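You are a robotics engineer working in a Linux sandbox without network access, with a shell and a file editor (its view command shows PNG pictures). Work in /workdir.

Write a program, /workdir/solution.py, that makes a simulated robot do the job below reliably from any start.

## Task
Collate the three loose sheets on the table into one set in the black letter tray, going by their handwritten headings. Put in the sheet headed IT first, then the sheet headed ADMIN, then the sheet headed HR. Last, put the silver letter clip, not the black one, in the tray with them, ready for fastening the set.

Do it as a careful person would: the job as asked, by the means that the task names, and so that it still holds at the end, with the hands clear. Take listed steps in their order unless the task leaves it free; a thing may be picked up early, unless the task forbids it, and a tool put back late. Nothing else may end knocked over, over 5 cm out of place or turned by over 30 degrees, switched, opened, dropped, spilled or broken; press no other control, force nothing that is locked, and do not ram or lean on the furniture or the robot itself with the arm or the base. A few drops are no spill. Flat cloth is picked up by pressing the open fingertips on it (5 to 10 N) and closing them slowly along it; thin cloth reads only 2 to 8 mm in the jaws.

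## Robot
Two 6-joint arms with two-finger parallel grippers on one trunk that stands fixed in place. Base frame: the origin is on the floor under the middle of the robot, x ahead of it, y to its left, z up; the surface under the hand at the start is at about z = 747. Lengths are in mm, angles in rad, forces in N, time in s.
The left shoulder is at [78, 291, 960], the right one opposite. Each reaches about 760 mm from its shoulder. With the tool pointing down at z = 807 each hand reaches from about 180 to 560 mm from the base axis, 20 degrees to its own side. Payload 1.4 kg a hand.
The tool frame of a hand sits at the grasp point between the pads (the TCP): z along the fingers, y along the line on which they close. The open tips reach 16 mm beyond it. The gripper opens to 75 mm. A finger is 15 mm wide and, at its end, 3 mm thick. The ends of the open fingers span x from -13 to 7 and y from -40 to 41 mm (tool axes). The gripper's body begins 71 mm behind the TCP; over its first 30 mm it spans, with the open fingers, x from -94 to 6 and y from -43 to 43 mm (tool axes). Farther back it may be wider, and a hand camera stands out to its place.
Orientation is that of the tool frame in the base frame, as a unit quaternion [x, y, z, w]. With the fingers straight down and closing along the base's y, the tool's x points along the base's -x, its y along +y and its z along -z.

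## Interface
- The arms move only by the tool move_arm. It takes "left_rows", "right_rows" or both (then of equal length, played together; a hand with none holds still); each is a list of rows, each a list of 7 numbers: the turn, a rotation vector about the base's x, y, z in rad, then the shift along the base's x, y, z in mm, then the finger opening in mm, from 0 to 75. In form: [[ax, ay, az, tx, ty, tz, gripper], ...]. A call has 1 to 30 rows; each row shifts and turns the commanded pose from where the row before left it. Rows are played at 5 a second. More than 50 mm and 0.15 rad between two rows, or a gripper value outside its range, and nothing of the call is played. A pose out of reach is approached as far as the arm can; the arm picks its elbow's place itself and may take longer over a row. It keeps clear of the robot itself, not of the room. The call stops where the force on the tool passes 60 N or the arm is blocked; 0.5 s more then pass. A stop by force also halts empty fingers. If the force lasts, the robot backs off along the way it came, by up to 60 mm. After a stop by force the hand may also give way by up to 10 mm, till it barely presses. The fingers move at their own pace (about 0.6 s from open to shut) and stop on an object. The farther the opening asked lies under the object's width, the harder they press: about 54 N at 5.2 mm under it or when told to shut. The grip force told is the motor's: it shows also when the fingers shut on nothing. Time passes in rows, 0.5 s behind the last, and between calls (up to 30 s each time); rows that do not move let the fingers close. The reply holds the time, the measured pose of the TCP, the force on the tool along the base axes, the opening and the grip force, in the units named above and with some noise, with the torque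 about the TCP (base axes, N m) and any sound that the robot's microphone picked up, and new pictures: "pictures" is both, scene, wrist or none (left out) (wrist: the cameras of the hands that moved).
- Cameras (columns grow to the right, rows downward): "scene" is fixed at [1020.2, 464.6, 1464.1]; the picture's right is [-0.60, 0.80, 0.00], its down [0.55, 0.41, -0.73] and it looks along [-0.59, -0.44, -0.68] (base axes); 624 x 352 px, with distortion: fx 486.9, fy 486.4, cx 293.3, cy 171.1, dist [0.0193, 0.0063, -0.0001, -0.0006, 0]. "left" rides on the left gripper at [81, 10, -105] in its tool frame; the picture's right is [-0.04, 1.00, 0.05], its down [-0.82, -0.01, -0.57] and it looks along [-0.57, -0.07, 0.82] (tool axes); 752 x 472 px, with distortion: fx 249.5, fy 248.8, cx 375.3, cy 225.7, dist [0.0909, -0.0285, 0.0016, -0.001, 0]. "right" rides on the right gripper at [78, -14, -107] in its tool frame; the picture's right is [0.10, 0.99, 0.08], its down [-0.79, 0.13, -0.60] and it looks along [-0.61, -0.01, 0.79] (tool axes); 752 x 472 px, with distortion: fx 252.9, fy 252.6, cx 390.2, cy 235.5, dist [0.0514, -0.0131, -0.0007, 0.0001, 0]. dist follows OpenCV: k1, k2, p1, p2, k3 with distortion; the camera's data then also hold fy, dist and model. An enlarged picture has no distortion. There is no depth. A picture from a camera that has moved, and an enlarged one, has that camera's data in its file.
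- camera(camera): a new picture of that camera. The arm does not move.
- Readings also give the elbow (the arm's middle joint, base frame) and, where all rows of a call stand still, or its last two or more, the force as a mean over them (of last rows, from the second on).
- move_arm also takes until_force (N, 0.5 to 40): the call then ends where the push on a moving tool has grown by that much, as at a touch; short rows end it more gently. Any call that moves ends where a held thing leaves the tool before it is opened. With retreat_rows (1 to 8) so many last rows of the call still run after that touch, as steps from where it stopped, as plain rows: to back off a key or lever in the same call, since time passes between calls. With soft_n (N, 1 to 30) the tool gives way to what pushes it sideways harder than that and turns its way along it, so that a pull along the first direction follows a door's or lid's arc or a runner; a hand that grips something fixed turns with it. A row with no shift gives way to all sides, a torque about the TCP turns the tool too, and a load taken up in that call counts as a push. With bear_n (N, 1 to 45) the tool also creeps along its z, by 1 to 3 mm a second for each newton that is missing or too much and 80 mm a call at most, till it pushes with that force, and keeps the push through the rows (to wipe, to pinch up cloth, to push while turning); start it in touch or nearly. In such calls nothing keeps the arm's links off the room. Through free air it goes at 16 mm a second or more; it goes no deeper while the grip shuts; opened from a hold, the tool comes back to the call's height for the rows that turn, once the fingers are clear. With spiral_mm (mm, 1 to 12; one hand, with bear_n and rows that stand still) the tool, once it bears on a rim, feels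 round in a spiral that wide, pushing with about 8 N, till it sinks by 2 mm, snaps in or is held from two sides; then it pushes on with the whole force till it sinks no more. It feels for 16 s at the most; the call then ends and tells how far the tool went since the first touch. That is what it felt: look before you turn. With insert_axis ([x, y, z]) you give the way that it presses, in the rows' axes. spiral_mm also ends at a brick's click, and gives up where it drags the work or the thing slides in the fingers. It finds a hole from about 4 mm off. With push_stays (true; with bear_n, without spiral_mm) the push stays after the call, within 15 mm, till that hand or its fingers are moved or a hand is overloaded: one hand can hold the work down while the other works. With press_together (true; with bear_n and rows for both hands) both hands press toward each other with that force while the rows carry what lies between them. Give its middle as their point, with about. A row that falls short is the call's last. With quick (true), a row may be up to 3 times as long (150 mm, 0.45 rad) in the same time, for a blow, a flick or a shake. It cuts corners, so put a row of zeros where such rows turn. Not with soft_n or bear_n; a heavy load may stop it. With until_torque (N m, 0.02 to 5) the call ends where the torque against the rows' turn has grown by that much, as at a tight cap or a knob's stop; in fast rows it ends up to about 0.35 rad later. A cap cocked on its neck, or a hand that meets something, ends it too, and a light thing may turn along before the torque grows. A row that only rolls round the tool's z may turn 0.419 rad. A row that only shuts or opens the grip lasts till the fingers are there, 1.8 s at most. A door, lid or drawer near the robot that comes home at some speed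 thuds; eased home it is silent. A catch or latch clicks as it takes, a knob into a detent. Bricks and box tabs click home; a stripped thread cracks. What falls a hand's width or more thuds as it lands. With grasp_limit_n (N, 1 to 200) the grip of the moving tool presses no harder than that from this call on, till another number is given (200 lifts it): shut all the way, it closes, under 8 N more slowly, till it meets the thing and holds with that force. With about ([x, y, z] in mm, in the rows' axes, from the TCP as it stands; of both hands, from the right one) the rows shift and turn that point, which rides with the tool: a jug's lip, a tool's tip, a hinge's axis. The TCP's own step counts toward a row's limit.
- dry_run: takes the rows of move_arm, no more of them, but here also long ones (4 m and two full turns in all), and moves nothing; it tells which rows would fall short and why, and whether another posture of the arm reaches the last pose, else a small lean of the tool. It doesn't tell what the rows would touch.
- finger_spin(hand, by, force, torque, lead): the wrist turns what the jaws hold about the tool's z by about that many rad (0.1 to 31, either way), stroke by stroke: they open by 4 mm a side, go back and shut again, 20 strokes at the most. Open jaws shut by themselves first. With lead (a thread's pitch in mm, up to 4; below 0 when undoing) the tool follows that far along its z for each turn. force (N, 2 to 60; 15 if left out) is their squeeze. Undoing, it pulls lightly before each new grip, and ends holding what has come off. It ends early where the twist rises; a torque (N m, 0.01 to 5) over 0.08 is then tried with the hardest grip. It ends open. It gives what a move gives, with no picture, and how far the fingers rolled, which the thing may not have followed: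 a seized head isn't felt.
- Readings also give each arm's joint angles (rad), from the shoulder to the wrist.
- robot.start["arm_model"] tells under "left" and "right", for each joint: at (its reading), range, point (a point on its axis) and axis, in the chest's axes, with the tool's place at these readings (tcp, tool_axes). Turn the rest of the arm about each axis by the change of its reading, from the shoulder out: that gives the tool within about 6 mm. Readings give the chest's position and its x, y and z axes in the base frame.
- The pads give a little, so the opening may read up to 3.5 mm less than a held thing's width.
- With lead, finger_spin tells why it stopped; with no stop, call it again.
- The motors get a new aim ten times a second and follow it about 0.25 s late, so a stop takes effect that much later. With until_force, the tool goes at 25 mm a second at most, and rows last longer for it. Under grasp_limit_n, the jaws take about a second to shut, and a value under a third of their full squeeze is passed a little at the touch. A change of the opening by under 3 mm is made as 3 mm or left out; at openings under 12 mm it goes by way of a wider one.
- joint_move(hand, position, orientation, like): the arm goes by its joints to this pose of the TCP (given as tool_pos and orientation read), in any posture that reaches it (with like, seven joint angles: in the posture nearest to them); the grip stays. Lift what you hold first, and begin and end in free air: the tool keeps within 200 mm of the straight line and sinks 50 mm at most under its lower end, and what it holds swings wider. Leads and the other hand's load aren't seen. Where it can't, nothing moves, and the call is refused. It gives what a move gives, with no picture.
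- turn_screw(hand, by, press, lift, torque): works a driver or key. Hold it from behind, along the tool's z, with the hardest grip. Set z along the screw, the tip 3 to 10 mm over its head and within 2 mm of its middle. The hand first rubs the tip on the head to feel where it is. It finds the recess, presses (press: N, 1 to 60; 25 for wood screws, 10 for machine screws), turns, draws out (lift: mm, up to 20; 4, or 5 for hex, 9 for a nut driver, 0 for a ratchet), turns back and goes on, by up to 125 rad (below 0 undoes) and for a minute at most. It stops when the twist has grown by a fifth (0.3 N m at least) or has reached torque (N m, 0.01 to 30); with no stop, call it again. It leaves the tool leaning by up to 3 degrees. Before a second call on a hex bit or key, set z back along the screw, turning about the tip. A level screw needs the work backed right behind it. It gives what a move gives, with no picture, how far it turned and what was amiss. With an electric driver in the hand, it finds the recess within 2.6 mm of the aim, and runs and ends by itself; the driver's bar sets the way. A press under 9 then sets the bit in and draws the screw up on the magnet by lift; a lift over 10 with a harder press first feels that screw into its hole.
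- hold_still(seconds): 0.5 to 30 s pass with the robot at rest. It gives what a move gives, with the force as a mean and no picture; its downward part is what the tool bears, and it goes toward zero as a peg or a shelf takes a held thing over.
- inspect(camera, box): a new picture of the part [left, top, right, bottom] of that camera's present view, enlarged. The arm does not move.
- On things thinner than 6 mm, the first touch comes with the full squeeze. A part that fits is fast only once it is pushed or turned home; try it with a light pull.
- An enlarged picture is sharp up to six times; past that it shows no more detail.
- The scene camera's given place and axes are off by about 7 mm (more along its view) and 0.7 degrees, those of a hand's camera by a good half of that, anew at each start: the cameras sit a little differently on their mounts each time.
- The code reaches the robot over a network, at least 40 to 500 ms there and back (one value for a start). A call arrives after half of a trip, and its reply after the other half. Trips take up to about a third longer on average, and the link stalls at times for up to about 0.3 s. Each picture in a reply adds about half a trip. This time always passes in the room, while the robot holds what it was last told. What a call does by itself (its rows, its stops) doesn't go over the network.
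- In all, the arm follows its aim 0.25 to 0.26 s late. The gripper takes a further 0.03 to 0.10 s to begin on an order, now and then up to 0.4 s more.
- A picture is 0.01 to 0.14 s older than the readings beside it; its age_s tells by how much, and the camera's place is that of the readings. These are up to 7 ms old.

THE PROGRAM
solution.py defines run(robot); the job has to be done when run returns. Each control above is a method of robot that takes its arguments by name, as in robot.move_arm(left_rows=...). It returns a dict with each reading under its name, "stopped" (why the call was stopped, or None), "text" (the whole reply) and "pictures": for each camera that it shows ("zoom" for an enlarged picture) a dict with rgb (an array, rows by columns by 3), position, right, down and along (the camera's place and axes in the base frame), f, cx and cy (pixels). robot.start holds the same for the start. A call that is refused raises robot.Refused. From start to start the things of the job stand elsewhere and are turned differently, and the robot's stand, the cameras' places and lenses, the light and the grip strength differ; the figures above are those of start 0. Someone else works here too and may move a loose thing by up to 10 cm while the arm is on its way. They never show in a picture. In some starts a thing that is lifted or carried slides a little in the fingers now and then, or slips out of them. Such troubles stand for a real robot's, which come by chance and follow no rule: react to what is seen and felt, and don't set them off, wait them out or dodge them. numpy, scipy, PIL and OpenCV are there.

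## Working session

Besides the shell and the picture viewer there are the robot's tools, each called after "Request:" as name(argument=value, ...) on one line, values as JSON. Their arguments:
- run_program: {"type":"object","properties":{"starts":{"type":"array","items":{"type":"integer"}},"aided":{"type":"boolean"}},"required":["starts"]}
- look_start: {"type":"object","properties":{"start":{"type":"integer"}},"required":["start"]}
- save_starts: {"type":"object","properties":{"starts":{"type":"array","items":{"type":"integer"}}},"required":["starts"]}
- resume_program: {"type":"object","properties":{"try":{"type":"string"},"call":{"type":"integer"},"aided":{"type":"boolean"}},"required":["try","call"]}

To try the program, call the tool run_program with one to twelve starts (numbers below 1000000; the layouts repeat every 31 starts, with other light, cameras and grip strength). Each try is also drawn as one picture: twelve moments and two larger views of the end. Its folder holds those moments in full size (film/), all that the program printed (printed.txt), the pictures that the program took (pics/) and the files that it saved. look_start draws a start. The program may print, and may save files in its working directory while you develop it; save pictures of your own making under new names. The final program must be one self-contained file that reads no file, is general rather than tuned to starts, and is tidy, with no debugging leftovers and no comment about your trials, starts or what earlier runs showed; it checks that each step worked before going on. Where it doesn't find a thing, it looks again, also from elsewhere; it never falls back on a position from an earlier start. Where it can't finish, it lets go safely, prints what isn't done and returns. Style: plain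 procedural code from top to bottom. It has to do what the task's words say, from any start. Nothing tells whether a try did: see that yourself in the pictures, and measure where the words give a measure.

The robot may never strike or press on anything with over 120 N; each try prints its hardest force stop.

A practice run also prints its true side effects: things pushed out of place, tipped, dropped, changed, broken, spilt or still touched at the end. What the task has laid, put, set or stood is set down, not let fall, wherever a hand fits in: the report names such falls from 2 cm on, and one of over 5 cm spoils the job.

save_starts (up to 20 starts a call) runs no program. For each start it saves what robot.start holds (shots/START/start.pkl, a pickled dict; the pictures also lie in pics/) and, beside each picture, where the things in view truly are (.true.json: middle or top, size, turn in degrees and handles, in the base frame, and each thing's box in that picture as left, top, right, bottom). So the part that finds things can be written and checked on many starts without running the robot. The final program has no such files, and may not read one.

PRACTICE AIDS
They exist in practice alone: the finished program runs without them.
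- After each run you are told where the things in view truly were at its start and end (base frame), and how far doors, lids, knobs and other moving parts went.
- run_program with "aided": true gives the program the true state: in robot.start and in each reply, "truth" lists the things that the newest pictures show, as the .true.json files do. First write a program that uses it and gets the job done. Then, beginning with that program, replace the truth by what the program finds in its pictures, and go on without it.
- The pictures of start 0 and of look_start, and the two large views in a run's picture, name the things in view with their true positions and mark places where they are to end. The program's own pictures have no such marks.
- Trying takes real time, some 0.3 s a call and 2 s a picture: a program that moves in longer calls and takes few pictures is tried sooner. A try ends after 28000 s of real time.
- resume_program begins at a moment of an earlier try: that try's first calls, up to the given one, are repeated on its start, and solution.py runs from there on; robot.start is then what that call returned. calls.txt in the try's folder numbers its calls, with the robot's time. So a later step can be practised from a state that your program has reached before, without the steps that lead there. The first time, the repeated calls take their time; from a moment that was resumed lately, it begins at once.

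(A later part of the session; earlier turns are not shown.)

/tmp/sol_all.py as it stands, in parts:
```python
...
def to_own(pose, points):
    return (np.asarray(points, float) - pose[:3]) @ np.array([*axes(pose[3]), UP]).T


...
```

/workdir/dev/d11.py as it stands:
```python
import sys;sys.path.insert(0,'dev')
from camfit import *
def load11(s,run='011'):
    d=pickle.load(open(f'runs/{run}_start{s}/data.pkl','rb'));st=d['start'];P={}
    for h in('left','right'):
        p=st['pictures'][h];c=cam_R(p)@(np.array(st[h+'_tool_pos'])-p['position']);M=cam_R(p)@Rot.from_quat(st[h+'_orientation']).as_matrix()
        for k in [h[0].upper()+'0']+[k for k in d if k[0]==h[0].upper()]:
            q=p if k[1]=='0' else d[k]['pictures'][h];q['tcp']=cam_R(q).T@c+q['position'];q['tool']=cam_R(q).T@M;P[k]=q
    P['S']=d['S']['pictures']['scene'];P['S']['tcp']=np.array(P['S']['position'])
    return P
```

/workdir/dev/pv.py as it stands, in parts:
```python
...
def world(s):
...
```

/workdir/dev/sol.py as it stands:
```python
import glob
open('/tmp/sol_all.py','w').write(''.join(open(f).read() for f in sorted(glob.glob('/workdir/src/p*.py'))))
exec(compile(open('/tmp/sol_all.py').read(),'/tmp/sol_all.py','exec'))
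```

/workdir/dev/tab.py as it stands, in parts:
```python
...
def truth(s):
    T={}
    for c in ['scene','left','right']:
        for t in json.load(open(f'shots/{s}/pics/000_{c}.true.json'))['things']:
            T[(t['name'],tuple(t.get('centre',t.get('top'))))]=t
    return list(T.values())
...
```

```bash
cd /workdir; cat src/p3_arm.py src/p4_job.py
```

```text
# ---------------------------------------------------------------- the hands
# A hand is a dict with its newest readings and its error. The error changes with the arm's
# posture, so it is kept by the posture's name. All aims are true poses, not readings.

SHOULDER = {"left": np.array([60.0, 300.0]), "right": np.array([60.0, -300.0])}     # the first joints' axes


class Setback(Exception):
    """A step has not worked."""


def read(hand, reply):
    side = hand["side"]
    hand.update(tcp=np.array(reply[side + "_tool_pos"]), turn=Rotation.from_quat(reply[side + "_orientation"]),
                width=reply[side + "_width"])


def new_hand(robot, side):
    hand = dict(robot=robot, side=side, opening=robot.start[side + "_width"], error=np.zeros(6), errors={})
    read(hand, robot.start)
    return hand


def take_posture(hand, name):
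    hand["error"] = hand["errors"].setdefault(name, hand["error"].copy())


def attitude(yaw, tilt=0.0, roll=0.0):
    """The tool rolled about its fingers, which point down and by tilt toward yaw."""
    return Rotation.from_euler("ZYZ", [yaw, np.pi - tilt, roll])


def place_of(hand):
    return hand["tcp"] + hand["error"][3:]


def attitude_of(hand):
    return Rotation.from_rotvec(hand["error"][:3]) * hand["turn"]


def tip_at(point, turn, opening=0):
    """The aim that puts the lower fingertip of a leaning tool at this point."""
    return point + turn.apply([0, np.sign(turn.as_matrix()[2, 1]) * (opening / 2 + 3), -16]), turn


def rows_for(shift, turn, pace):
    count = int(max(1, np.ceil(np.linalg.norm(shift) / pace), np.ceil(np.linalg.norm(turn) / 0.12)))
    return [np.r_[turn, shift] / count] * count


def play(hand, rows, opening=None):
    if opening is not None:
        hand["opening"] = opening
    rows = [[*map(float, row), float(np.clip(hand["opening"], 0, 75))] for row in rows]
    for first in range(0, len(rows), 30):
        reply = hand["robot"].move_arm(**{hand["side"] + "_rows": rows[first:first + 30]})
        read(hand, reply)
        if reply["stopped"]:
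            raise Setback(f"the {hand['side']} arm was stopped: {reply['stopped']}")


def move(hand, *aims, opening=None, pace=35):
    """Goes through these aims (place, attitude) by pace millimetres a row."""
    aims = [(place_of(hand), attitude_of(hand)), *aims]
    play(hand, [row for (here, turned), (there, turn) in zip(aims, aims[1:])
                for row in rows_for(there - here, (turn * turned.inv()).as_rotvec(), pace)], opening)


def settle(hand, aim, pace=15, within=2.5):
    """Goes to an aim and makes up for what the joints' friction leaves of the way."""
    move(hand, aim, pace=pace)
    for _ in range(6):
        rest = aim[0] - place_of(hand)
        if np.linalg.norm(rest) < within:
            break
        nudge(hand, 0.7 * rest)
    if np.linalg.norm(aim[0] - place_of(hand)) > 15:
        raise Setback(f"the {hand['side']} hand does not get to where it is needed")


def nudge(hand, shift, pace=10, yaw=0.0, opening=None):
    play(hand, rows_for(shift, yaw * UP, pace), opening)


def grip(hand, opening):
    play(hand, [np.zeros(6)] * 3, opening)


def touch_down(hand, press, depth=45):
    """Goes down in steps until the tool stops following, and leaves the aim press millimetres under the touch."""
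    lag = 0.0
    for _ in range(int(depth / 3)):
        before = hand["tcp"][2]
        nudge(hand, -3 * UP)
        sunk = before - hand["tcp"][2]
        lag = lag + 3 - sunk if sunk < 1.5 else 0.0
        if lag > 7:
            nudge(hand, (lag - press) * UP)
            return
    raise Setback("the hand has not met the surface under it")


def rise(hand, height):
    """Goes straight up to at least this height."""
    if place_of(hand)[2] < height - 10:
        nudge(hand, (height - place_of(hand)[2]) * UP, pace=25)


def in_reach(hand, *aims):
    aims = [(place_of(hand), attitude_of(hand)), *aims]
    rows = [[*map(float, np.r_[(turn * turned.inv()).as_rotvec(), there - here]), float(hand["opening"])]
            for (here, turned), (there, turn) in zip(aims, aims[1:])]
    return "every row is in reach" in hand["robot"].dry_run(**{hand["side"] + "_rows": rows})["text"]


def look(hand):
    picture = hand["robot"].camera(camera=hand["side"])["pictures"][hand["side"]]
    return make_view(picture, hand["tcp"], hand["error"])


def look_closely(hand, view, corners):
    """An enlarged view of what lies between these corners, or None if it is out of sight."""
    pixels, size = project(view, corners), view["light"].shape[::-1]
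    low, high = np.clip(pixels.min(0) - 4, 0, size), np.clip(pixels.max(0) + 4, 0, size)
    if min(high - low) < 20:
        return None
    reply = hand["robot"].inspect(camera=hand["side"], box=[int(value) for value in (*low, *high)])
    return dict(picture=reply["pictures"]["zoom"], tcp=view["tcp"], error=view["error"])


# ---------------------------------------------------------------- looking round
# The world is a dict with the tray, the table's front edge, and the sheets on either side of the tray.
# A hand that is not working stands still with its error known, and keeps the tray in view.

LOOKOUTS = {    # x, y, z, yaw and tilt of the tool
    "left": [(390, 350, 1000, -1.5, 0.0), (300, 180, 1020, 0.6, 0.15), (330, 380, 1020, 0.3, 0.2)],
    "right": [(380, -290, 1020, 0.8, 0.45), (450, -190, 1030, 0.5, 0.45), (540, -260, 1000, 0.7, 0.5)],
}


def landmarks(world):
    return [world["tray"], world["table"], *world["sheets"]["left"], *world["sheets"]["right"]]


def go_to_lookout(hand, number):
    *place, yaw, tilt = LOOKOUTS[hand["side"]][number % 3]
    rise(hand, TABLE_HEIGHT + 180)
    take_posture(hand, "lookout")
    move(hand, (np.array(place, float), attitude(yaw, tilt)), opening=0)


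def follow_tray(view, world):
    """Finds the tray anew if the view shows that it has been moved, and tells whether it has."""
    tray = world["tray"]
    found = search(view, "tray", tray["pose"], [110, 110, 0, 0.6, 0])
    if shown(view, found) < shown(view, tray) + 0.12:
        return False
    refine([(view, [found])], [(found["pose"], found["pose"].copy(), LOOSE)], (7, 4))
    shift = corners_of(found["pose"], TRAY) - corners_of(tray["pose"], TRAY)
    if shown(view, found) < 0.35 or abs(shift).max() < 8:
        return False
    tray["pose"][:] = found["pose"]
    return True


def sight(hand, world, *loose):
    """Takes a picture, and fits to it the hand's error and the poses of these things."""
    follow_tray(look(hand["other"]), world)
    view = look(hand)
    aim_view(view, landmarks(world))
    free = [(view["error"], hand["error"], NEW_ERROR)] + [(thing["pose"], thing["pose"].copy(), LOOSE) for thing in loose]
    refine([(view, landmarks(world))], free, (16, 10, 6, 4))
    if any(shown(view, thing) < 0.15 for thing in loose):
        raise Setback("a thing is no longer where it was seen")
    hand["error"][:] = view["error"]
    return view


def stand_by(hand, world):
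    """Takes the hand out of the other one's way, to where it sees the tray."""
    place, yaw = ((90, 400, 220), -1.5) if hand["side"] == "left" else ((-330, -240, 230), 0.2)
    tray = world["tray"]["pose"]
    rise(hand, tray[2] + 180)
    take_posture(hand, "lookout")
    move(hand, (to_base(tray, place), attitude(tray[3] + yaw, 0.45)), opening=0)
    sight(hand, world)


def adjust(views, things):
    """Fits the views' errors and the things' poses together, with the table's height and the tray's size."""
    free = [(view["error"], np.zeros(6), NEW_ERROR) for view in views]
    for thing in things:
        spread = LOOSE + [0, 0, 10 * (thing is things[0]), 0, 0.1 * (thing["kind"] == "tray")]
        free.append((thing["pose"], np.r_[thing["pose"][:2], TABLE_HEIGHT, thing["pose"][3:]], spread))
    refine([(view, things) for view in views], free, (16, 10, 6, 4))


def discover(hand, first, views, things, kind, middle, reach):
    """Looks from one lookout after another for a thing of this kind, and adds it and the view to the lists."""
    for number in range(first, first + 3):
        go_to_lookout(hand, number)
        view = look(hand)
        if things:
            aim_view(view, things)
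            adjust([*views, view], things)
        thing = search(view, kind, middle, reach, 12000)
        if shown(view, thing) > 0.25:
            views.append(view)
            things.append(thing)
            adjust(views, things)
            hand["error"][:] = view["error"]
            return thing
    raise Setback(f"no {kind} is to be seen")


def survey(hands):
    """Finds the tray and the table's edge. A sheet, whose size is known, tells how the cameras stand."""
    left, right, views, things = hands["left"], hands["right"], [], []
    go_to_lookout(right, 0)
    sheet = discover(left, 0, views, things, "sheet", [330, 280, TABLE_HEIGHT, 0, 1], [170, 170, 0, np.pi / 2, 0])
    tray = discover(left, 1, views, things, "tray", [500, 100, sheet["pose"][2], 0, 1.08], [180, 220, 0, np.pi / 2, 0.14])
    front = [*to_base(tray["pose"], [-300, 0, 0]), tray["pose"][3], 1]
    table = discover(right, 0, views, things, "table", front, [100, 100, 0, 0.4, 0])
    return dict(tray=tray, table=table, sheets=dict(left=[sheet], right=[]))


def find_headed(hands, world, heading):
    """The sheet with this heading, and the hand on its side of the tray."""
    sides = sorted(hands, key=lambda side: not world["sheets"][side] and side == "left")
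    for number, side in itertools.product(range(3), sides):
        hand = hands[side]
        go_to_lookout(hand, number + (side == "right"))
        view = sight(hand, world)
        world["sheets"][side] = find_sheets(view, world, side)
        matches = []
        for sheet in world["sheets"][side]:
            close = look_closely(hand, view, corners_of(sheet["pose"], SHEET))
            scores = heading_scores(close, sheet["pose"]) if close else None
            if scores and scores[heading] > 0.5 and lead(scores, heading) > 0:
                matches.append((scores[heading], sheet))
        if matches:
            return hand, max(matches, key=lambda match: match[0])[1]
    raise Setback(f"no sheet headed {heading} is to be seen")
```

```bash
cd /workdir; cat src/p5_sheets.py src/p6_clip.py; cat dev/trace.py dev/sv.py dev/exp1.py; ls; ls dev; ls tries 2>/dev/null | tail -30
```

```text
# ---------------------------------------------------------------- the sheets
# A flat sheet cannot be pinched from above without a crease, so it is taken by its faces: on the right
# at the table's edge, and on the left, where the robot's beam bars the edge, at a corner that curls up.

OVERHANG = 52       # of a sheet beyond the table's edge, for the grip there


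def bearing(hand, point):
    """The distance and the yaw of a point from the arm's shoulder."""
    x, y = point[:2] - SHOULDER[hand["side"]]
    return np.hypot(x, y), np.arctan2(y, x)


def check_grip(hand, least, what):
    if hand["width"] < least:
        raise Setback(f"the {what} is not in the fingers")


def from_left(yaw, tilt):
    return attitude(yaw - np.pi / 2, tilt, -np.pi / 2)


def from_front(yaw, tilt):
    return attitude(yaw, tilt, np.pi / 2)


def scoop(hand, world, sheet):
    """Slides the lower finger along the table and under the sheet's far left corner, and grips."""
    def beside(height):
        point = to_base(sheet["pose"], [SHEET[0] - 10, SHEET[1] + 25, height])
        return tip_at(point, from_left(sheet["pose"][3], 1.05), 30)

    take_posture(hand, "scoop")
    move(hand, beside(150), beside(85), opening=30)
    sight(hand, world, sheet)
    settle(hand, beside(14))
    touch_down(hand, 4)
    ahead, left = axes(sheet["pose"][3])
    nudge(hand, -(to_own(sheet["pose"], place_of(hand))[1] - to_own(sheet["pose"], beside(0)[0])[1] + 46) * left, pace=5)
    nudge(hand, -40 * ahead - 10 * left + 8 * UP, pace=5)
    grip(hand, 0)


def overhang_of(world, sheet):
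    return -to_own(world["table"]["pose"], to_base(sheet["pose"], [-SHEET[0], 0, 0]))[0]


def stroke(hand, world, sheet):
    """Draws the sheet toward the table's edge with a fingertip, squaring it to the edge on the way."""
    table, pose = world["table"]["pose"], sheet["pose"]

    def over(height):
        """Near the end, where no other sheet lies under it, until that end gets to the table's edge."""
        inset = 30 if overhang_of(world, sheet) < -50 else 85
        offsets = np.arange(np.clip(-130 * wrap(pose[3] - table[3]), -55, 55), 70, 5)
        points = [to_base(pose, [inset - SHEET[0], offset, height]) for offset in offsets]
        point = next((point for point in points if bearing(hand, point)[0] < 690), points[-1])
        distance, yaw = bearing(hand, point)
        return point, from_front(yaw + 0.3, np.clip((distance - 455) / 250, 0.75, 1.0))

    take_posture(hand, "stroke")
    move(hand, tip_at(*over(150)), tip_at(*over(100)), opening=0)
    sight(hand, world, sheet)
    settle(hand, tip_at(*over(14)), within=4)
    touch_down(hand, 13)
    point, ahead = over(0)[0], axes(table[3])[0]
    length = min(to_own(table, point)[0] - 25, OVERHANG - overhang_of(world, sheet))
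    turn = np.clip(wrap(table[3] - pose[3]), -0.3, 0.3)
    nudge(hand, -(length + 6) * ahead, yaw=turn)
    nudge(hand, 25 * UP + 5 * ahead, pace=5)
    nudge(hand, 90 * UP, pace=25)
    pose[:4] += [*(-length * ahead), 0.7 * turn]
    view = look(hand)
    for other in world["sheets"]["right"]:
        if other is not sheet:
            view["paper"] *= ~region(view, corners_of(other["pose"], SHEET + 6))
    pose[:] = search(view, "sheet", pose, [0.5 * length + 20] * 2 + [0, 0.35, 0])["pose"]
    if shown(view, sheet) < 0.15:
        raise Setback("the sheet has not followed the finger")
    refine([(view, [sheet])], [(pose, pose.copy(), LOOSE)])


def take_at_edge(hand, world, sheet):
    """Draws the sheet part way over the table's edge, and grips it there."""
    def before(inset, height):
        point = to_base(sheet["pose"], [inset - SHEET[0], 0, height])
        return tip_at(point, from_front(sheet["pose"][3], 1.15), 40)

    for _ in range(5):
        if overhang_of(world, sheet) > OVERHANG - 12:
            break
        stroke(hand, world, sheet)
    else:
        raise Setback("the sheet does not come to the table's edge")
    take_posture(hand, "edge")
    move(hand, before(-70, 130), before(-70, 90), opening=40)
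    sight(hand, world, sheet)
    move(hand, before(-35, 40))
    settle(hand, before(-25, -20))
    settle(hand, before(min(28, overhang_of(world, sheet) - 12), -20), pace=10)
    grip(hand, 0)


def way_in(side, tray, held):
    """The aims that drape a sheet into the tray. held: the grip's x and y on the sheet, and its yaw."""
    x, y, yaw = held
    if side == "left":      # the right edge goes down first
        lean, steps = from_left, [(x, 200, 370, 1.1), (30, -30, 370, 1.1), (30, -30, 280, 1.1), (50, 0, 200, 1.0),
                                  (x - 15, y - 35, 130, 0.9), (x, y - 12, TRAY[2] * tray[4] + 10, 0.75)]
    else:                   # the far end goes down first
        lean, steps = from_front, [(-100, -250, 370, 1.25), (30, y, 370, 1.25), (30, y, 290, 1.25), (-20, y, 235, 1.25),
                                   (-80, y, 170, 1.25), (-130, y, 100, 1.15), (x - 25, y, 50, 1.05), (x + 4, y, 40, 1.0)]
    return [(to_base(tray, step[:3]), lean(tray[3] + yaw, step[3])) for step in steps]


def rehearse(hand, world):
    """Learns the hand's error in the posture in which it will lay the sheet down."""
    tray = world["tray"]["pose"]
    take_posture(hand, "tray")
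    if hand["side"] == "left":
        move(hand, (to_base(tray, [70, 110, 200]), from_left(tray[3], 0.9)), opening=0)
    else:
        move(hand, (to_base(tray, [-190, 0, 170]), from_front(tray[3], 1.0)), opening=0)
    sight(hand, world)


def file_sheet(hands, world, heading):
    hand, sheet = find_headed(hands, world, heading)
    side, tray = hand["side"], world["tray"]["pose"]
    stand_by(hand["other"], world)
    if side == "left":
        clear_corner(hand, world, sheet)
    rehearse(hand, world)
    (scoop if side == "left" else take_at_edge)(hand, world, sheet)
    check_grip(hand, 0.7, "sheet")
    held = [*to_own(sheet["pose"], place_of(hand))[:2], 0]
    ahead = axes(sheet["pose"][3])[0]
    nudge(hand, 120 * UP + 25 * ahead, pace=20)
    nudge(hand, 140 * UP + (20 if side == "left" else 100) * ahead, pace=20)
    world["sheets"][side] = [other for other in world["sheets"][side] if other is not sheet]
    take_posture(hand, "tray")
    for stage in (slice(0, 1), slice(1, 2), slice(1, -1)):
        follow_tray(look(hand["other"]), world)
        move(hand, *way_in(side, tray, held)[stage], pace=15)
        check_grip(hand, 0.7, "sheet")
    settle(hand, way_in(side, tray, held)[-1], pace=10)
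    nudge(hand, 6 * UP, pace=2, opening=20)
    nudge(hand, attitude_of(hand).apply([0, 0, -50]), pace=8)
    go_to_lookout(hand, 1)
    sight(hand, world)


# ---------------------------------------------------------------- the clip

def silver_clip(view, world, middle, half):
    clips = [clip for clip in find_clips(view, world, middle, half) if clip["fit"] > 0.48 and clip["shine"] > 0.29]
    return max(clips, key=lambda clip: clip["fit"] + clip["shine"], default=None)


def find_clip(hand, world):
    for number in (2, 0, 1):
        go_to_lookout(hand, number)
        clip = silver_clip(sight(hand, world), world, SHOULDER[hand["side"]] + [400, 50], 320)
        if clip:
            return clip
    raise Setback("the silver clip is not to be seen")


def tilt_for(hand, point):
    """The least tilt at which the tool reaches this point."""
    return np.clip((bearing(hand, point)[0] - 455) / 250, 0, 0.9)


def take_clip(hand, world, clip):
    """Grips the clip's body from above; returns the tool's roll and its height when the clip is down."""
    def above(height):
        body = to_base(clip["pose"], [-7, 0, height])
        yaw, tilt = bearing(hand, body)[1], tilt_for(hand, body)
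        roll = wrap(yaw - clip["pose"][3], np.pi)
        if abs(np.sin(roll) * tilt) > 0.17:        # one finger would pass over it, so it is taken lengthwise
            body, roll = to_base(clip["pose"], [0, 0, height]), wrap(roll, np.pi / 2)
        turn = attitude(yaw, tilt, roll)
        return body - turn.apply([-3, 0, 14]), turn

    take_posture(hand, "clip")
    move(hand, above(170), above(125), opening=75)
    for height in (60, 12):
        clip = silver_clip(sight(hand, world) if height > 12 else look(hand), world, clip["pose"], 150)
        if not clip:
            raise Setback("the clip is no longer where it was seen")
        move(hand, above(60))
        settle(hand, above(height))
    touch_down(hand, -3)
    grip(hand, 0)
    check_grip(hand, 25, "clip")


def set_clip_down(hand, point):
    """Carries the clip over this point of a surface, sets it down by touch and lets go."""
    yaw, tilt = bearing(hand, place_of(hand))[1], tilt_for(hand, place_of(hand))
    turn = attitude(bearing(hand, point)[1], max(tilt, tilt_for(hand, point))) * attitude(yaw, tilt).inv() * attitude_of(hand)
    move(hand, (np.r_[point[:2], place_of(hand)[2]], turn), pace=20)
    check_grip(hand, 25, "clip")
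    settle(hand, (point + 34 * UP, turn), within=5)
    touch_down(hand, 0)
    grip(hand, hand["width"] + 16)
    nudge(hand, attitude_of(hand).apply([0, 0, -50]))


def clear_corner(hand, world, sheet):
    """Moves the clip aside if it lies where the hand has to come down beside the sheet's corner."""
    def in_the_way(point, margin):
        x, y = to_own(sheet["pose"], point)[:2] - SHEET
        return x < 95 + margin and y < 150 + margin and (y > -65 - margin or x < 30 + margin)

    clip = find_clip(hand, world)
    if in_the_way(clip["pose"][:3], 0):
        spots = [clip["pose"][:3] + [x, y, 0] for x in range(-200, 201, 20) for y in range(-200, 201, 20)]
        spots = [spot for spot in spots if not in_the_way(spot, 30) and spot[0] > 300
                 and to_own(world["tray"]["pose"], spot)[1] > 240]
        spot = min(spots, key=lambda spot: np.linalg.norm(spot - clip["pose"][:3]) + 500 * tilt_for(hand, spot))
        take_clip(hand, world, clip)
        nudge(hand, 30 * UP)
        set_clip_down(hand, spot)
        rise(hand, spot[2] + 180)


def add_clip(hands, world):
    hand, tray = hands["left"], world["tray"]["pose"]
    stand_by(hand["other"], world)
    take_clip(hand, world, find_clip(hand, world))
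    rise(hand, tray[2] + TRAY[2] * tray[4] + 65)
    follow_tray(look(hand["other"]), world)
    set_clip_down(hand, to_base(tray, [-25, 10, 6]))
    go_to_lookout(hand, 1)
    sight(hand, world)


# ---------------------------------------------------------------- the job

def attempt(hands, world, step, *arguments):
    for tries_left in (2, 1, 0):
        try:
            return step(hands, world, *arguments)
        except Setback as setback:
            print("setback:", setback)
            if not tries_left:
                raise


def run(robot):
    hands = {side: new_hand(robot, side) for side in ("left", "right")}
    hands["left"]["other"], hands["right"]["other"] = hands["right"], hands["left"]
    world = survey(hands)
    for heading in HEADINGS:
        attempt(hands, world, file_sheet, heading)
    attempt(hands, world, add_clip)


# ---- dev trace
import sys, time, pickle, traceback, functools
np.set_printoptions(precision=1, suppress=True, linewidth=220)
_S = dict(calls=0, views=[], world=None, t0=None)
def _i(a): return str(np.round(a).astype(int).tolist()).replace(' ', '')
def _e(e): return '(%.1f %.1f %.1f|%d %d %d)' % (*np.degrees(e[:3]), *np.round(e[3:]))
def _p(t): p = t['pose']; return '%s(%.0f,%.0f,%.0f %.1f%s)' % (t['kind'], *p[:3], np.degrees(p[3]), ' s%.3f' % p[4] if t['kind'] == 'tray' else '')
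class _Robot:
    def __init__(s, r): s.r = r
    def __getattr__(s, n):
        f = getattr(s.r, n)
        if n in ('start', 'Refused'): return f
        def g(**k):
            r = f(**k); _S['calls'] += 1
            who = '/'.join(x.name for x in traceback.extract_stack()[:-1] if x.name in _NAMES and x.name not in ('play', 'run', 'attempt'))[-46:]
            if n == 'move_arm':
                h = 'left' if 'left_rows' in k else 'right'; R = np.array(k[h + '_rows'])
                print('  ', _S['calls'], who, h[0], _i(R[:, 3:6].sum(0)), '->', np.array(r[h + '_tool_pos']), 'F', _i(r[h + '_force']), 'w', r[h + '_width'], (r['stopped'] or ''), 'SHORT' if 'short' in r['text'] or 'reach' in r['text'] else '')
            if n == 'dry_run': print('  ', _S['calls'], who, r['text'][:200])
            return r
        return g
def _truth(tag):
    if 'truth' not in _S['robot'].start: return
    T = _S['robot'].camera(camera='scene')['truth']; t = [t for t in T if t['name'] in ('letter tray', 'tray')]
    if t: _S['T'] = np.array([*t[0].get('centre', t[0].get('top'))[:2], _S['T'][2] if 'T' in _S else [x for x in t if x['name'] == 'letter tray'][0]['foot_top_z'][0], np.radians(t[0]['yaw'] + 90), 1])
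    if 'T' in _S: print('## TRUE', tag, _i(_S['T'][:3]), round(np.degrees(_S['T'][3])), *[_i(to_own(_S['T'], d['own_corners'])) + str(d['lies_open']) for d in T if d['name'] == 'document'], *[(d['centre'], d['yaw'] + 90) for d in T if d['name'] == 'letter clip' and d['centre'][0] < 900])
def _wrap(name, after):
    if name not in globals(): return
    f = globals()[name]
    def g(*a, **k):
        r = f(*a, **k); after(r, *a); return r
    globals()[name] = g
_NAMES = {k for k, v in globals().items() if callable(v) and k[0] != '_'}
def _keep(v, tag, things):
    _S['views'].append(1); n = len(_S['views'])
    pickle.dump(dict(tag=tag, call=_S['calls'], picture=v['picture'], tcp=v['tcp'], error=v['error'], things=things, world=_S['world']), open('view%03d.pkl' % n, 'wb')); return 'v%d' % n
def _sight(v, hand, world, *loose):
    _S['world'] = world; who = [x.name for x in traceback.extract_stack() if x.name in _NAMES][-1]
    print('##', _S['calls'], 'sight', who, hand['side'], _keep(v, who, landmarks(world)), _e(v['error']), ' '.join('%.2f' % shown(v, t) for t in landmarks(world)), *map(_p, loose))
_wrap('sight', _sight)
_wrap('discover', lambda r, hand, f, views, things, *a: print('##', _S['calls'], 'discover', _keep(views[-1], 'disc', things), _e(views[-1]['error']), *map(_p, things), '%.2f' % shown(views[-1], r)))
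_wrap('follow_tray', lambda r, v, w: (lambda k: print('## TRAY MOVED' if r else '   tray still', k, _p(w['tray']), '%.2f' % shown(v, w['tray'])))(_keep(v, 'follow', landmarks(w))))
_wrap('find_sheets', lambda r, v, *a: print('## sheets', *[_p(t) + '%.2f' % shown(v, t) for t in r]))
_wrap('find_clips', lambda r, v, *a: print('## clips', _keep(v, 'clip', r), *[_p(t) + 'fit%.2f shine%.2f' % (t['fit'], t['shine']) for t in r]))
_wrap('heading_scores', lambda r, v, pose, *a: print('## heading', _keep(v, 'head', [dict(kind='sheet', pose=pose)]), {k: round(float(x), 2) for k, x in r.items()}))
for _n in ('stroke', 'scoop', 'take_at_edge', 'take_clip'):
    _wrap(_n, lambda r, hand, w, t, *a, n=_n: (print('##', _S['calls'], n, 'done', _p(t), 'hand', _i(to_own(t['pose'], place_of(hand))), 'w', hand['width']), _truth(n)))
for _n in ('survey', 'file_sheet', 'add_clip', 'clear_corner'):
    _wrap(_n, lambda r, *a, n=_n: (print('##', _S['calls'], n, 'done cpu', round(time.process_time())), _truth(n)))
_run = run
def run(robot):
    out = sys.stdout; sys.stdout = open('log.txt', 'w', buffering=1); _S['robot'] = _Robot(robot)
    try: _run(_S['robot'])
    except Exception: traceback.print_exc(file=sys.stdout); print(traceback.format_exc()[-300:], file=out)
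import sys;sys.path.insert(0,'/workdir/dev')
from pv import *
import sol as V
def lv(run,n):
    d=pickle.load(open(f'/workdir/runs/{run}/view{int(n):03d}.pkl','rb'));return V.make_view(d['picture'],d['tcp'],d['error']),d
if __name__=='__main__':
    cols,W=int(sys.argv[1]),int(sys.argv[2]);ims=[];L=[]
    for a in sys.argv[3:]:
        if 'start' in a: run=a;continue
        v,d=lv(run,a.rstrip('n'));im=draw(V,v,[] if a[-1]=='n' or d['tag']=='clip' else d['things']);s=W/max(im.shape[1],im.shape[0]*1.59)
        ims.append(cv2.resize(im,None,fx=s,fy=s,interpolation=cv2.INTER_AREA));L.append(f"{run} v{a} {d['tag']}")
    cv2.imwrite('/workdir/v/a.png',mont(ims,cols,L))


def run(robot):
    hands = {side: new_hand(robot, side) for side in ("left", "right")}
    L, R = hands["left"], hands["right"]
    L["other"], R["other"] = R, L
    world = survey(hands); tray = world["tray"]["pose"]; n, m = axes(tray[3])
    go_to_lookout(R, 1); view = sight(R, world)
    world["sheets"]["right"] = find_sheets(view, world, "right")
    sheet = max(world["sheets"]["right"], key=lambda s: overhang_of(world, s))
    P = to_base(tray, [70, 115 * tray[4], 42]); yaw = bearing(L, P)[1]; A = attitude(yaw, tilt_for(L, P), wrap(yaw - tray[3], np.pi))
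    take_posture(L, "hold"); move(L, (P + 140 * UP, A), opening=40); sight(L, world); move(L, (P + 55 * UP, A)); settle(L, (P, A)); grip(L, 0)
    _truth("gripped")
    along = tray[1] < 40
    Q = to_base(sheet["pose"], [-118, 30, 0] if along else [-60, -30, 0]); d, yaw = bearing(R, Q); B = attitude(yaw, max(.6, tilt_for(R, Q)))
    take_posture(R, "stroke"); move(R, tip_at(Q + 130 * UP, B))
    settle(R, tip_at(Q + 18 * UP, B), within=4); touch_down(R, 20)
    if along:
        for i in range(4):
            nudge(R, -45 * n, pace=5); _truth("pull")
            nudge(R, -15 * UP)
    else:
        nudge(R, -35 * UP)
        for i in range(5):
            nudge(L, 12 * m + 8 * n, pace=5); _truth("tray pulled")
        nudge(L, -60 * m - 40 * n, pace=10)
    nudge(R, 140 * UP); grip(L, 40); nudge(L, 100 * UP); _truth("end")
build.sh
dev
pics
runs
shots
solution.py
src
start0
v
camfit.py
d11.py
exp1.py
geo.py
kin.py
lib0.py
m2.py
mont.py
pv.py
sol.py
sv.py
t_survey.py
tab.py
trace.py
```

```bash
cd /workdir; cat dev/pv.py dev/sol.py dev/tab.py dev/m2.py; ls runs | tr '\n' ' '; ls shots | tr '\n' ' '; ls runs/013_start2 | head -20; cat shots/19/*scene*.true.json | head -c 4000
```

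```text
import sys;sys.path[:0]=['/workdir/dev','/workdir/src']
import pickle,json,time
from tab import truth
from d11 import load11
from geo import bright
from mont import mont
import numpy as np,cv2
np.set_printoptions(precision=1,suppress=True,linewidth=200)
def world(s):
    T=truth(s%31);t=[t for t in T if t['name']=='letter tray'][0];z=t['foot_top_z'][0];ty=np.radians(t['yaw']+90)
    tray=dict(kind='tray',pose=np.array([*t['centre'][:2],z,ty,t['size'][0]/236]))
    S=[]
    for d in sorted([t for t in T if t['name']=='document'],key=lambda t:t['centre'][0]):
        c=np.array(d['own_corners']);b=c[3]-c[0]+c[2]-c[1];S.append(dict(kind='sheet',pose=np.array([*c.mean(0)[:2],z,np.arctan2(b[1],b[0]),1])))
    table=dict(kind='table',pose=np.array([t['centre'][0]-278.6*np.cos(ty),t['centre'][1]-278.6*np.sin(ty),z,ty,1]))
    k=[t for t in T if t['name']=='letter clip' and t['centre'][0]<800][0]
    return tray,S,table,dict(kind='clip',pose=np.array([*k['centre'][:2],z,np.radians(k['yaw']),1]))
def draw(V,view,things):
    im=bright(view['picture'])
    for t in things:
        P,_,_,seen=V.outline(t['kind'],t['pose'][None],V.camera_of(view)[0],8);uv=V.project(view,P[0]);f=V.match_edges(view,t,3)[0]
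        for i in np.flatnonzero(seen[0]):
            if abs(uv[i]).max()<2000: cv2.circle(im,tuple(np.int32(uv[i]*4)),5,(0,160,0) if i in f else (0,0,255),-1,cv2.LINE_AA,2)
    return im
def err(e): return '(%.1f %.1f %.1f|%d %d %d)'%(*np.degrees(e[:3]),*np.round(e[3:]))
import glob
open('/tmp/sol_all.py','w').write(''.join(open(f).read() for f in sorted(glob.glob('/workdir/src/p*.py'))))
exec(compile(open('/tmp/sol_all.py').read(),'/tmp/sol_all.py','exec'))
import json,pickle,numpy as np
def truth(s):
    T={}
    for c in ['scene','left','right']:
        for t in json.load(open(f'shots/{s}/pics/000_{c}.true.json'))['things']:
            T[(t['name'],tuple(t.get('centre',t.get('top'))))]=t
    return list(T.values())
if __name__=='__main__':
  for s in range(34):
    d=pickle.load(open(f'shots/{s}/start.pkl','rb'))
    o=f'{s:2d} '
    for t in sorted(truth(s),key=lambda t:(t['name'],t.get('centre',[0])[0])):
        if t['name']=='document':
            c=np.array(t['own_corners']);a=c[1]-c[0];b=c[3]-c[0]
            o+='D(%d,%d %.0f %dx%d z%d) '%(*t['centre'][:2],np.degrees(np.arctan2(b[1],b[0])),np.linalg.norm(a),np.linalg.norm(b),t['top_z']-t['centre'][2])
        elif t['name'] in('letter clip','letter tray'):
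            o+='%s(%d,%d,%d %.0f %d) '%(t['name'][7:],*t['centre'][:2],t['foot_top_z'][0],t['yaw'],t['size'][0])
        elif t['name'] not in ('tray','silver clip jaw'): o+=t['name']
    print(o)
import sys,cv2,numpy as np
sys.path.insert(0,'/workdir/dev')
from mont import mont
out=sys.argv[1];cols=int(sys.argv[2]);W=int(sys.argv[3]);fs=sys.argv[4:]
ims=[]
for f in fs:
    i=cv2.imread(f);s=W/i.shape[1];i=cv2.resize(i,None,fx=s,fy=s,interpolation=cv2.INTER_AREA if s<1 else cv2.INTER_CUBIC)
    ims.append((255*(np.clip(i/max(np.percentile(i,99.5),1),0,1))**.7).astype(np.uint8))
cv2.imwrite(out,mont(ims,cols,[f.replace('runs/','').replace('pics/','').replace('.png','') for f in fs]))
003_start0 004_start1 004_start2 004_start3 004_start4 004_start5 004_start6 005_start0 006_start13 006_start19 006_start3 006_start6 007_start0 007_start13 007_start15 007_start25 007_start3 008_start0 008_start13 008_start15 008_start25 009_start0 009_start13 009_start25 009_start26 010_start0 010_start13 010_start25 010_start3 011_start0 011_start1 011_start11 011_start15 011_start2 011_start21 011_start8 011_start9 012_start32 012_start33 012_start41 012_start47 012_start52 012_start55 012_start75 012_start81 013_start0 013_start19 013_start2 014_start19 014_start2 014_start3 015_start19 015_start21 0 1 10 11 12 13 14 15 16 17 18 19 2 20 21 22 23 24 25 26 27 28 29 3 30 31 32 33 34 35 36 37 38 39 4 5 6 7 8 9 calls.txt
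film
film.png
log.txt
pics
printed.txt
solution.py
view001.pkl
view002.pkl
view003.pkl
view004.pkl
view005.pkl
view006.pkl
view007.pkl
view008.pkl
view009.pkl
view010.pkl
view011.pkl
view012.pkl
view013.pklcat: 'shots/19/*scene*.true.json': No such file or directory
```

View /workdir/start0/pics/000_scene.png

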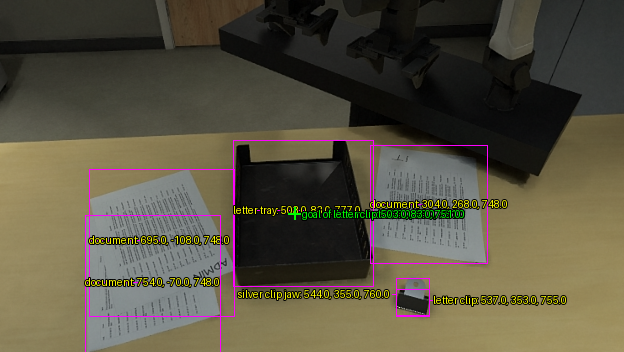

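```bash
cd /workdir; cat > /tmp/a.py <<'E'
import sys;sys.path.insert(0,'dev')
from pv import *
import sol as V
for t in truth(19):
    if t['name'] in('document',) : print(t);break
print()
for s in range(31):
    tray,S,table,clip=world(s);T=tray['pose']
    D=sorted([t for t in truth(s) if t['name']=='document'],key=lambda t:t['centre'][0])
    f=lambda a:str(np.round(a).astype(int).tolist()).replace(' ','')
    print(s,'tray',f(T[:3]),round(np.degrees(T[3])),'s%.2f'%T[4],'ADM',f(V.to_own(T,S[1]['pose'][:3])[:2]),round(np.degrees(S[1]['pose'][3]-T[3])),'FL',f(V.to_own(T,D[1]['own_corners'])[3]),'HR',f(V.to_own(T,S[2]['pose'][:3])[:2]),round(np.degrees(S[2]['pose'][3]-T[3])),'FL',f(V.to_own(T,D[2]['own_corners'])[3]),'wall',round(-118*T[4]),'back',round(158.5*T[4]))
E
python /tmp/a.py
```

```text
{'name': 'document', 'centre': [328.0, 214.0, 752.0], 'corners': [[421.0, 370.0, 758.0], [150.0, 250.0, 753.0], [235.0, 58.0, 754.0], [506.0, 178.0, 756.0]], 'top_z': 758.0, 'own_corners': [[150.0, 250.0, 753.0], [235.0, 58.0, 754.0], [506.0, 178.0, 756.0], [421.0, 370.0, 758.0]], 'lies_open': 1.0, 'box': [465, 65, 628, 255]}

0 tray [503,83,747] 41 s1.00 ADM [19,-270] 21 FL [120,-119,0] HR [89,-280] 14 FL [208,-143,4] wall -118 back 158
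1 tray [482,61,748] 39 s1.04 ADM [20,-270] 22 FL [118,-117,5] HR [90,-280] 14 FL [209,-142,4] wall -123 back 165
2 tray [496,59,756] 40 s1.16 ADM [25,-269] 23 FL [121,-114,5] HR [91,-280] 14 FL [210,-142,3] wall -137 back 184
3 tray [509,59,757] 43 s1.03 ADM [23,-266] 22 FL [122,-114,4] HR [91,-280] 14 FL [209,-142,4] wall -121 back 163
4 tray [485,109,760] 47 s1.03 ADM [18,-269] 22 FL [116,-116,4] HR [89,-280] 14 FL [209,-143,4] wall -122 back 164
5 tray [486,99,754] 46 s1.10 ADM [22,-269] 22 FL [120,-116,4] HR [91,-279] 14 FL [209,-140,3] wall -130 back 175
6 tray [504,124,755] 49 s1.04 ADM [21,-270] 23 FL [118,-116,5] HR [91,-279] 14 FL [209,-140,4] wall -123 back 165
7 tray [506,110,755] 47 s1.09 ADM [19,-270] 22 FL [117,-117,6] HR [89,-281] 14 FL [208,-144,4] wall -129 back 173
8 tray [507,54,754] 39 s1.14 ADM [19,-266] 20 FL [120,-117,14] HR [88,-281] 14 FL [208,-144,4] wall -134 back 180
9 tray [494,106,754] 49 s1.17 ADM [19,-269] 22 FL [117,-116,7] HR [89,-281] 14 FL [208,-144,4] wall -138 back 185
10 tray [531,8,752] 38 s1.08 ADM [22,-267] 23 FL [119,-113,5] HR [90,-279] 14 FL [209,-142,4] wall -128 back 172
11 tray [480,110,749] 50 s1.00 ADM [19,-276] 20 FL [123,-128,0] HR [89,-280] 14 FL [208,-142,4] wall -118 back 159
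12 tray [464,99,753] 45 s1.17 ADM [24,-269] 23 FL [118,-114,7] HR [92,-279] 14 FL [209,-141,4] wall -138 back 185
13 tray [504,134,754] 46 s1.00 ADM [19,-270] 21 FL [119,-119,0] HR [89,-280] 14 FL [208,-144,4] wall -118 back 158
14 tray [501,84,753] 42 s1.15 ADM [18,-266] 21 FL [119,-116,14] HR [92,-280] 14 FL [209,-141,4] wall -136 back 182
15 tray [509,122,740] 49 s1.13 ADM [21,-272] 23 FL [118,-119,6] HR [92,-279] 14 FL [210,-141,4] wall -133 back 179
16 tray [491,141,750] 52 s1.05 ADM [18,-270] 21 FL [117,-118,4] HR [88,-280] 14 FL [208,-143,4] wall -124 back 166
17 tray [506,125,755] 50 s1.00 ADM [21,-271] 22 FL [118,-118,0] HR [91,-280] 14 FL [209,-142,4] wall -118 back 158
18 tray [512,80,743] 46 s1.03 ADM [21,-267] 22 FL [120,-115,4] HR [90,-280] 14 FL [209,-142,3] wall -121 back 163
19 tray [524,28,752] 40 s1.13 ADM [22,-264] 20 FL [123,-116,15] HR [91,-280] 14 FL [209,-141,3] wall -134 back 179
20 tray [470,118,747] 48 s1.11 ADM [21,-269] 22 FL [119,-115,4] HR [91,-279] 14 FL [209,-141,4] wall -130 back 175
21 tray [482,164,757] 49 s1.14 ADM [25,-266] 22 FL [123,-116,17] HR [92,-280] 14 FL [209,-142,4] wall -134 back 180
22 tray [515,84,759] 49 s1.16 ADM [25,-269] 23 FL [119,-114,6] HR [91,-280] 14 FL [209,-142,3] wall -137 back 184
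23 tray [507,113,743] 49 s1.08 ADM [27,-268] 24 FL [120,-113,5] HR [92,-279] 15 FL [209,-140,4] wall -127 back 171
24 tray [454,86,754] 45 s1.03 ADM [25,-265] 21 FL [126,-113,4] HR [90,-280] 14 FL [209,-142,4] wall -121 back 163
25 tray [516,66,743] 39 s1.16 ADM [24,-269] 23 FL [119,-115,6] HR [88,-281] 14 FL [208,-144,4] wall -136 back 183
26 tray [487,135,753] 49 s1.06 ADM [19,-270] 21 FL [119,-119,4] HR [89,-281] 14 FL [208,-144,4] wall -125 back 167
27 tray [484,138,757] 52 s1.10 ADM [19,-269] 22 FL [118,-116,4] HR [90,-280] 14 FL [209,-143,4] wall -130 back 174
28 tray [485,125,746] 47 s1.09 ADM [27,-264] 19 FL [134,-117,4] HR [89,-280] 14 FL [208,-142,3] wall -128 back 173
29 tray [491,36,746] 39 s1.14 ADM [30,-261] 18 FL [140,-117,7] HR [92,-279] 14 FL [209,-141,3] wall -134 back 181
30 tray [493,112,748] 50 s1.17 ADM [21,-269] 23 FL [118,-115,6] HR [90,-280] 14 FL [208,-142,4] wall -138 back 185
```

```bash
cd /workdir; grep '##' runs/013_start2/log.txt | cut -c1-260 | head -70; cat runs/013_start2/printed.txt | tail -5
```

```text
## 4 discover v1 (-1.5 0.3 -0.0|0 0 -4) sheet(299,258,756 15.2) 0.82
## 6 discover v2 (-1.6 -0.4 1.3|-2 5 -3) sheet(304,252,758 16.5) tray(473,42,758 33.0 s1.156) 0.55
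## 8 discover v3 (-2.5 -1.1 -0.9|-8 3 1) sheet(309,246,758 21.8) tray(496,54,758 38.1 s1.158) table(206,-27,758 38.5) 0.40
## 8 survey done cpu 4
## TRUE survey [496,59,756] 40 [[-141,409,1],[-200,208,2],[85,125,5],[143,326,6]]1.0 [[-153,-231,1],[-70,-424,0],[203,-307,0],[121,-114,5]]1.0 [[-78,-215,0],[-27,-418,1],[261,-346,3],[210,-142,3]]1.0 ([428.0, 446.0, 763.0], 88.0)
## 12 sight find_headed left v5 (-2.0 0.5 6.5|-1 -1 -3) 0.66 0.30 0.81
## sheets sheet(309,246,758 21.7)0.81
## heading v6 {'IT': 0.89, 'ADMIN': 0.51, 'HR': 0.61}
## 16 sight stand_by right v8 (-2.6 -0.7 -0.7|-11 3 0) 0.74 0.60 0.35
## 19 sight find_clip left v10 (-2.8 -1.0 6.2|14 -9 -2) 0.50 0.00 0.32
## clips v11 clip(440,442,758 85.6)fit0.62 shine0.61
## 22 sight take_clip left v13 (-1.2 -3.1 5.3|21 -4 -1) 0.00 0.00 0.09
## clips v14 clip(572,558,758 -17.2)fit0.32 shine0.29 clip(442,442,758 86.7)fit0.64 shine0.60 clip(348,576,758 -174.8)fit0.32 shine0.38
## clips v15 clip(440,440,758 85.3)fit0.68 shine0.82
## 38 take_clip done clip(440,442,758 85.6) hand [-12,-1,13] w 49.0
## TRUE take_clip [496,59,756] 40 [[-141,409,1],[-200,208,2],[85,125,5],[143,326,6]]1.0 [[-153,-231,1],[-70,-424,0],[203,-307,0],[121,-114,5]]1.0 [[-78,-215,0],[-27,-418,1],[261,-346,3],[210,-142,3]]1.0 ([428.0, 446.0, 763.0], 88.0)
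## 57 clear_corner done cpu 12
## TRUE clear_corner [496,59,756] 40 [[-141,409,1],[-200,208,2],[85,125,5],[143,326,6]]1.0 [[-153,-231,1],[-70,-424,0],[203,-307,0],[121,-114,5]]1.0 [[-78,-215,0],[-27,-418,1],[261,-346,3],[210,-142,3]]1.0 ([511.0, 481.0, 763.0], 88.0)
## 61 sight rehearse left v17 (-4.7 4.9 3.7|9 -4 6) 0.44 0.00 0.17
## 64 sight scoop left v19 (-3.8 5.2 4.1|11 -3 15) 0.57 0.00 0.32 sheet(306,244,758 21.9)
## 75 scoop done sheet(306,244,758 21.9) hand [98,79,27] w 1.5
## TRUE scoop [496,59,756] 40 [[-143,408,7],[-202,207,2],[83,124,6],[138,319,31]]1.0 [[-153,-231,1],[-70,-424,0],[203,-307,0],[121,-114,5]]1.0 [[-78,-215,0],[-27,-418,1],[261,-346,3],[210,-142,3]]1.0 ([511.0, 481.0, 763.0], 88.0)
## 92 sight file_sheet left v24 (-0.9 -0.7 6.9|3 -4 -1) 0.60 0.00
## 92 file_sheet done cpu 16
## TRUE file_sheet [496,59,756] 40 [[-154,109,6],[-164,-100,6],[132,-116,4],[142,93,10]]1.0 [[-153,-231,1],[-70,-424,0],[203,-307,0],[121,-114,5]]1.0 [[-78,-215,0],[-27,-418,1],[261,-346,3],[210,-142,3]]1.0 ([511.0, 481.0, 763.0], 88.0)
## 96 sight find_headed right v26 (-2.0 -1.3 -1.1|-6 -5 0) 0.65 0.00
## sheets sheet(739,-111,758 53.1)0.53 sheet(681,-143,758 61.7)0.38
## heading v27 {'IT': 0.69, 'ADMIN': 0.48, 'HR': 0.56}
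## heading v28 {'IT': 0.61, 'ADMIN': 0.7, 'HR': 0.72}
## 101 sight find_headed left v30 (-2.2 0.5 6.4|0 0 -5) 0.62 0.23 0.43 0.04
## sheets
## 104 sight find_headed right v32 (-2.2 -1.1 -1.0|-9 -5 -2) 0.67 0.00 0.51 0.34
## sheets sheet(739,-112,758 52.9)0.52 sheet(681,-143,758 61.7)0.34
## heading v33 {'IT': 0.71, 'ADMIN': 0.48, 'HR': 0.55}
## heading v34 {'IT': 0.64, 'ADMIN': 0.76, 'HR': 0.71}
## 109 sight stand_by left v36 (-4.1 1.8 5.6|8 -6 0) 0.74 0.80 0.09 0.00
## 112 sight rehearse right v38 (-0.9 -2.7 -2.5|3 -5 -7) 0.55 0.43 0.14 0.21
## 115 sight stroke right v40 (-1.8 1.1 -2.6|-1 -6 -5) 0.00 0.20 0.21 0.21 sheet(684,-142,758 60.7)
## 132 stroke done sheet(545,-253,758 59.7) hand [-131,-39,94] w 0.0
## TRUE stroke [496,59,756] 40 [[-154,109,6],[-164,-100,6],[132,-116,4],[142,93,10]]1.0 [[-332,-226,0],[-254,-421,0],[22,-310,0],[-57,-115,5]]1.0 [[-78,-215,0],[-27,-418,2],[261,-346,3],[210,-142,3]]1.0 ([511.0, 481.0, 763.0], 88.0)
## 136 sight stroke right v42 (-1.6 -0.8 -2.0|-8 -6 -5) 0.00 0.23 0.21 0.26 sheet(541,-249,758 59.9)
## 151 stroke done sheet(499,-293,758 58.9) hand [-43,-39,98] w 0.0
## TRUE stroke [496,59,756] 40 [[-154,109,6],[-164,-100,6],[132,-116,4],[142,93,10]]1.0 [[-367,-223,-16],[-293,-419,-2],[-17,-311,0],[-93,-115,5]]1.0 [[-78,-215,0],[-27,-418,2],[261,-346,3],[210,-142,3]]1.0 ([511.0, 481.0, 763.0], 88.0)
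## 155 sight take_at_edge right v44 (-2.5 -0.4 0.7|-12 9 -10) 0.09 0.10 0.63 0.30 sheet(513,-274,758 59.7)
## 162 take_at_edge done sheet(513,-274,758 59.7) hand [-126,0,7] w 1.5
## TRUE take_at_edge [496,59,756] 40 [[-154,109,6],[-164,-100,6],[132,-116,4],[142,93,10]]1.0 [[-366,-222,17],[-293,-418,10],[-17,-311,0],[-93,-115,5]]1.0 [[-78,-215,0],[-27,-418,2],[261,-346,3],[210,-142,3]]1.0 ([511.0, 481.0, 763.0], 88.0)
## TRAY MOVED v45 tray(499,38,758 39.6 s1.158) 0.71
## TRAY MOVED v46 tray(560,22,758 55.7 s1.158) 0.50
## 179 sight file_sheet right v49 (-1.8 -0.7 -1.7|-4 -1 -1) 0.83 0.00 0.37
## 179 file_sheet done cpu 29
## TRUE file_sheet [563,30,756] 58 [[-152,109,5],[-162,-101,5],[135,-115,4],[145,94,7]]1.0 [[-151,115,6],[-150,-95,6],[146,-95,5],[146,115,7]]1.0 [[-145,-114,0],[-167,-322,2],[129,-353,3],[150,-144,3]]1.0 ([511.0, 481.0, 763.0], 88.0)
## 183 sight find_headed right v51 (-1.8 -0.6 -1.7|-4 -1 -1) 0.82 0.00 0.36
## sheets sheet(743,-112,758 50.4)0.51
## heading v52 {'IT': 0.73, 'ADMIN': 0.45, 'HR': 0.57}
## 187 sight find_headed left v54 (-2.1 0.7 6.0|6 6 -1) 0.43 0.23 0.34
## sheets
## 190 sight find_headed right v56 (-1.8 -0.6 -1.6|-9 -1 -7) 0.77 0.00 0.53
## sheets sheet(744,-113,758 49.9)0.53
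## heading v57 {'IT': 0.72, 'ADMIN': 0.47, 'HR': 0.61}
## 194 sight find_headed left v59 (-1.2 -0.4 6.4|11 -3 -4) 0.76 0.00 0.34
## sheets
## 197 sight find_headed right v61 (-2.0 -0.7 -0.9|-8 1 -3) 0.83 0.37 0.56
## sheets sheet(744,-113,758 50.3)0.55
## heading v62 {'IT': 0.73, 'ADMIN': 0.49, 'HR': 0.55}
## 201 sight find_headed left v64 (-3.1 -1.3 6.0|16 -9 -3) 0.51 0.00 0.24
## sheets
## 204 sight find_headed right v66 (-1.9 -1.1 -1.8|-7 0 -2) 0.83 0.00 0.58
## sheets sheet(745,-114,758 50.1)0.60
## heading v67 {'IT': 0.73, 'ADMIN': 0.46, 'HR': 0.56}
## 208 sight find_headed left v69 (-2.3 0.8 5.9|6 7 -2) 0.40 0.26 0.37
                  ~~~~~~~~~~~^^^^^^^^^^^^^^^^^^^^^^^
  File "solution.py", line 622, in find_headed
    raise Setback(f"no sheet headed {heading} is to be seen")
<run_path>.Setback: no sheet headed HR is to be seen
```

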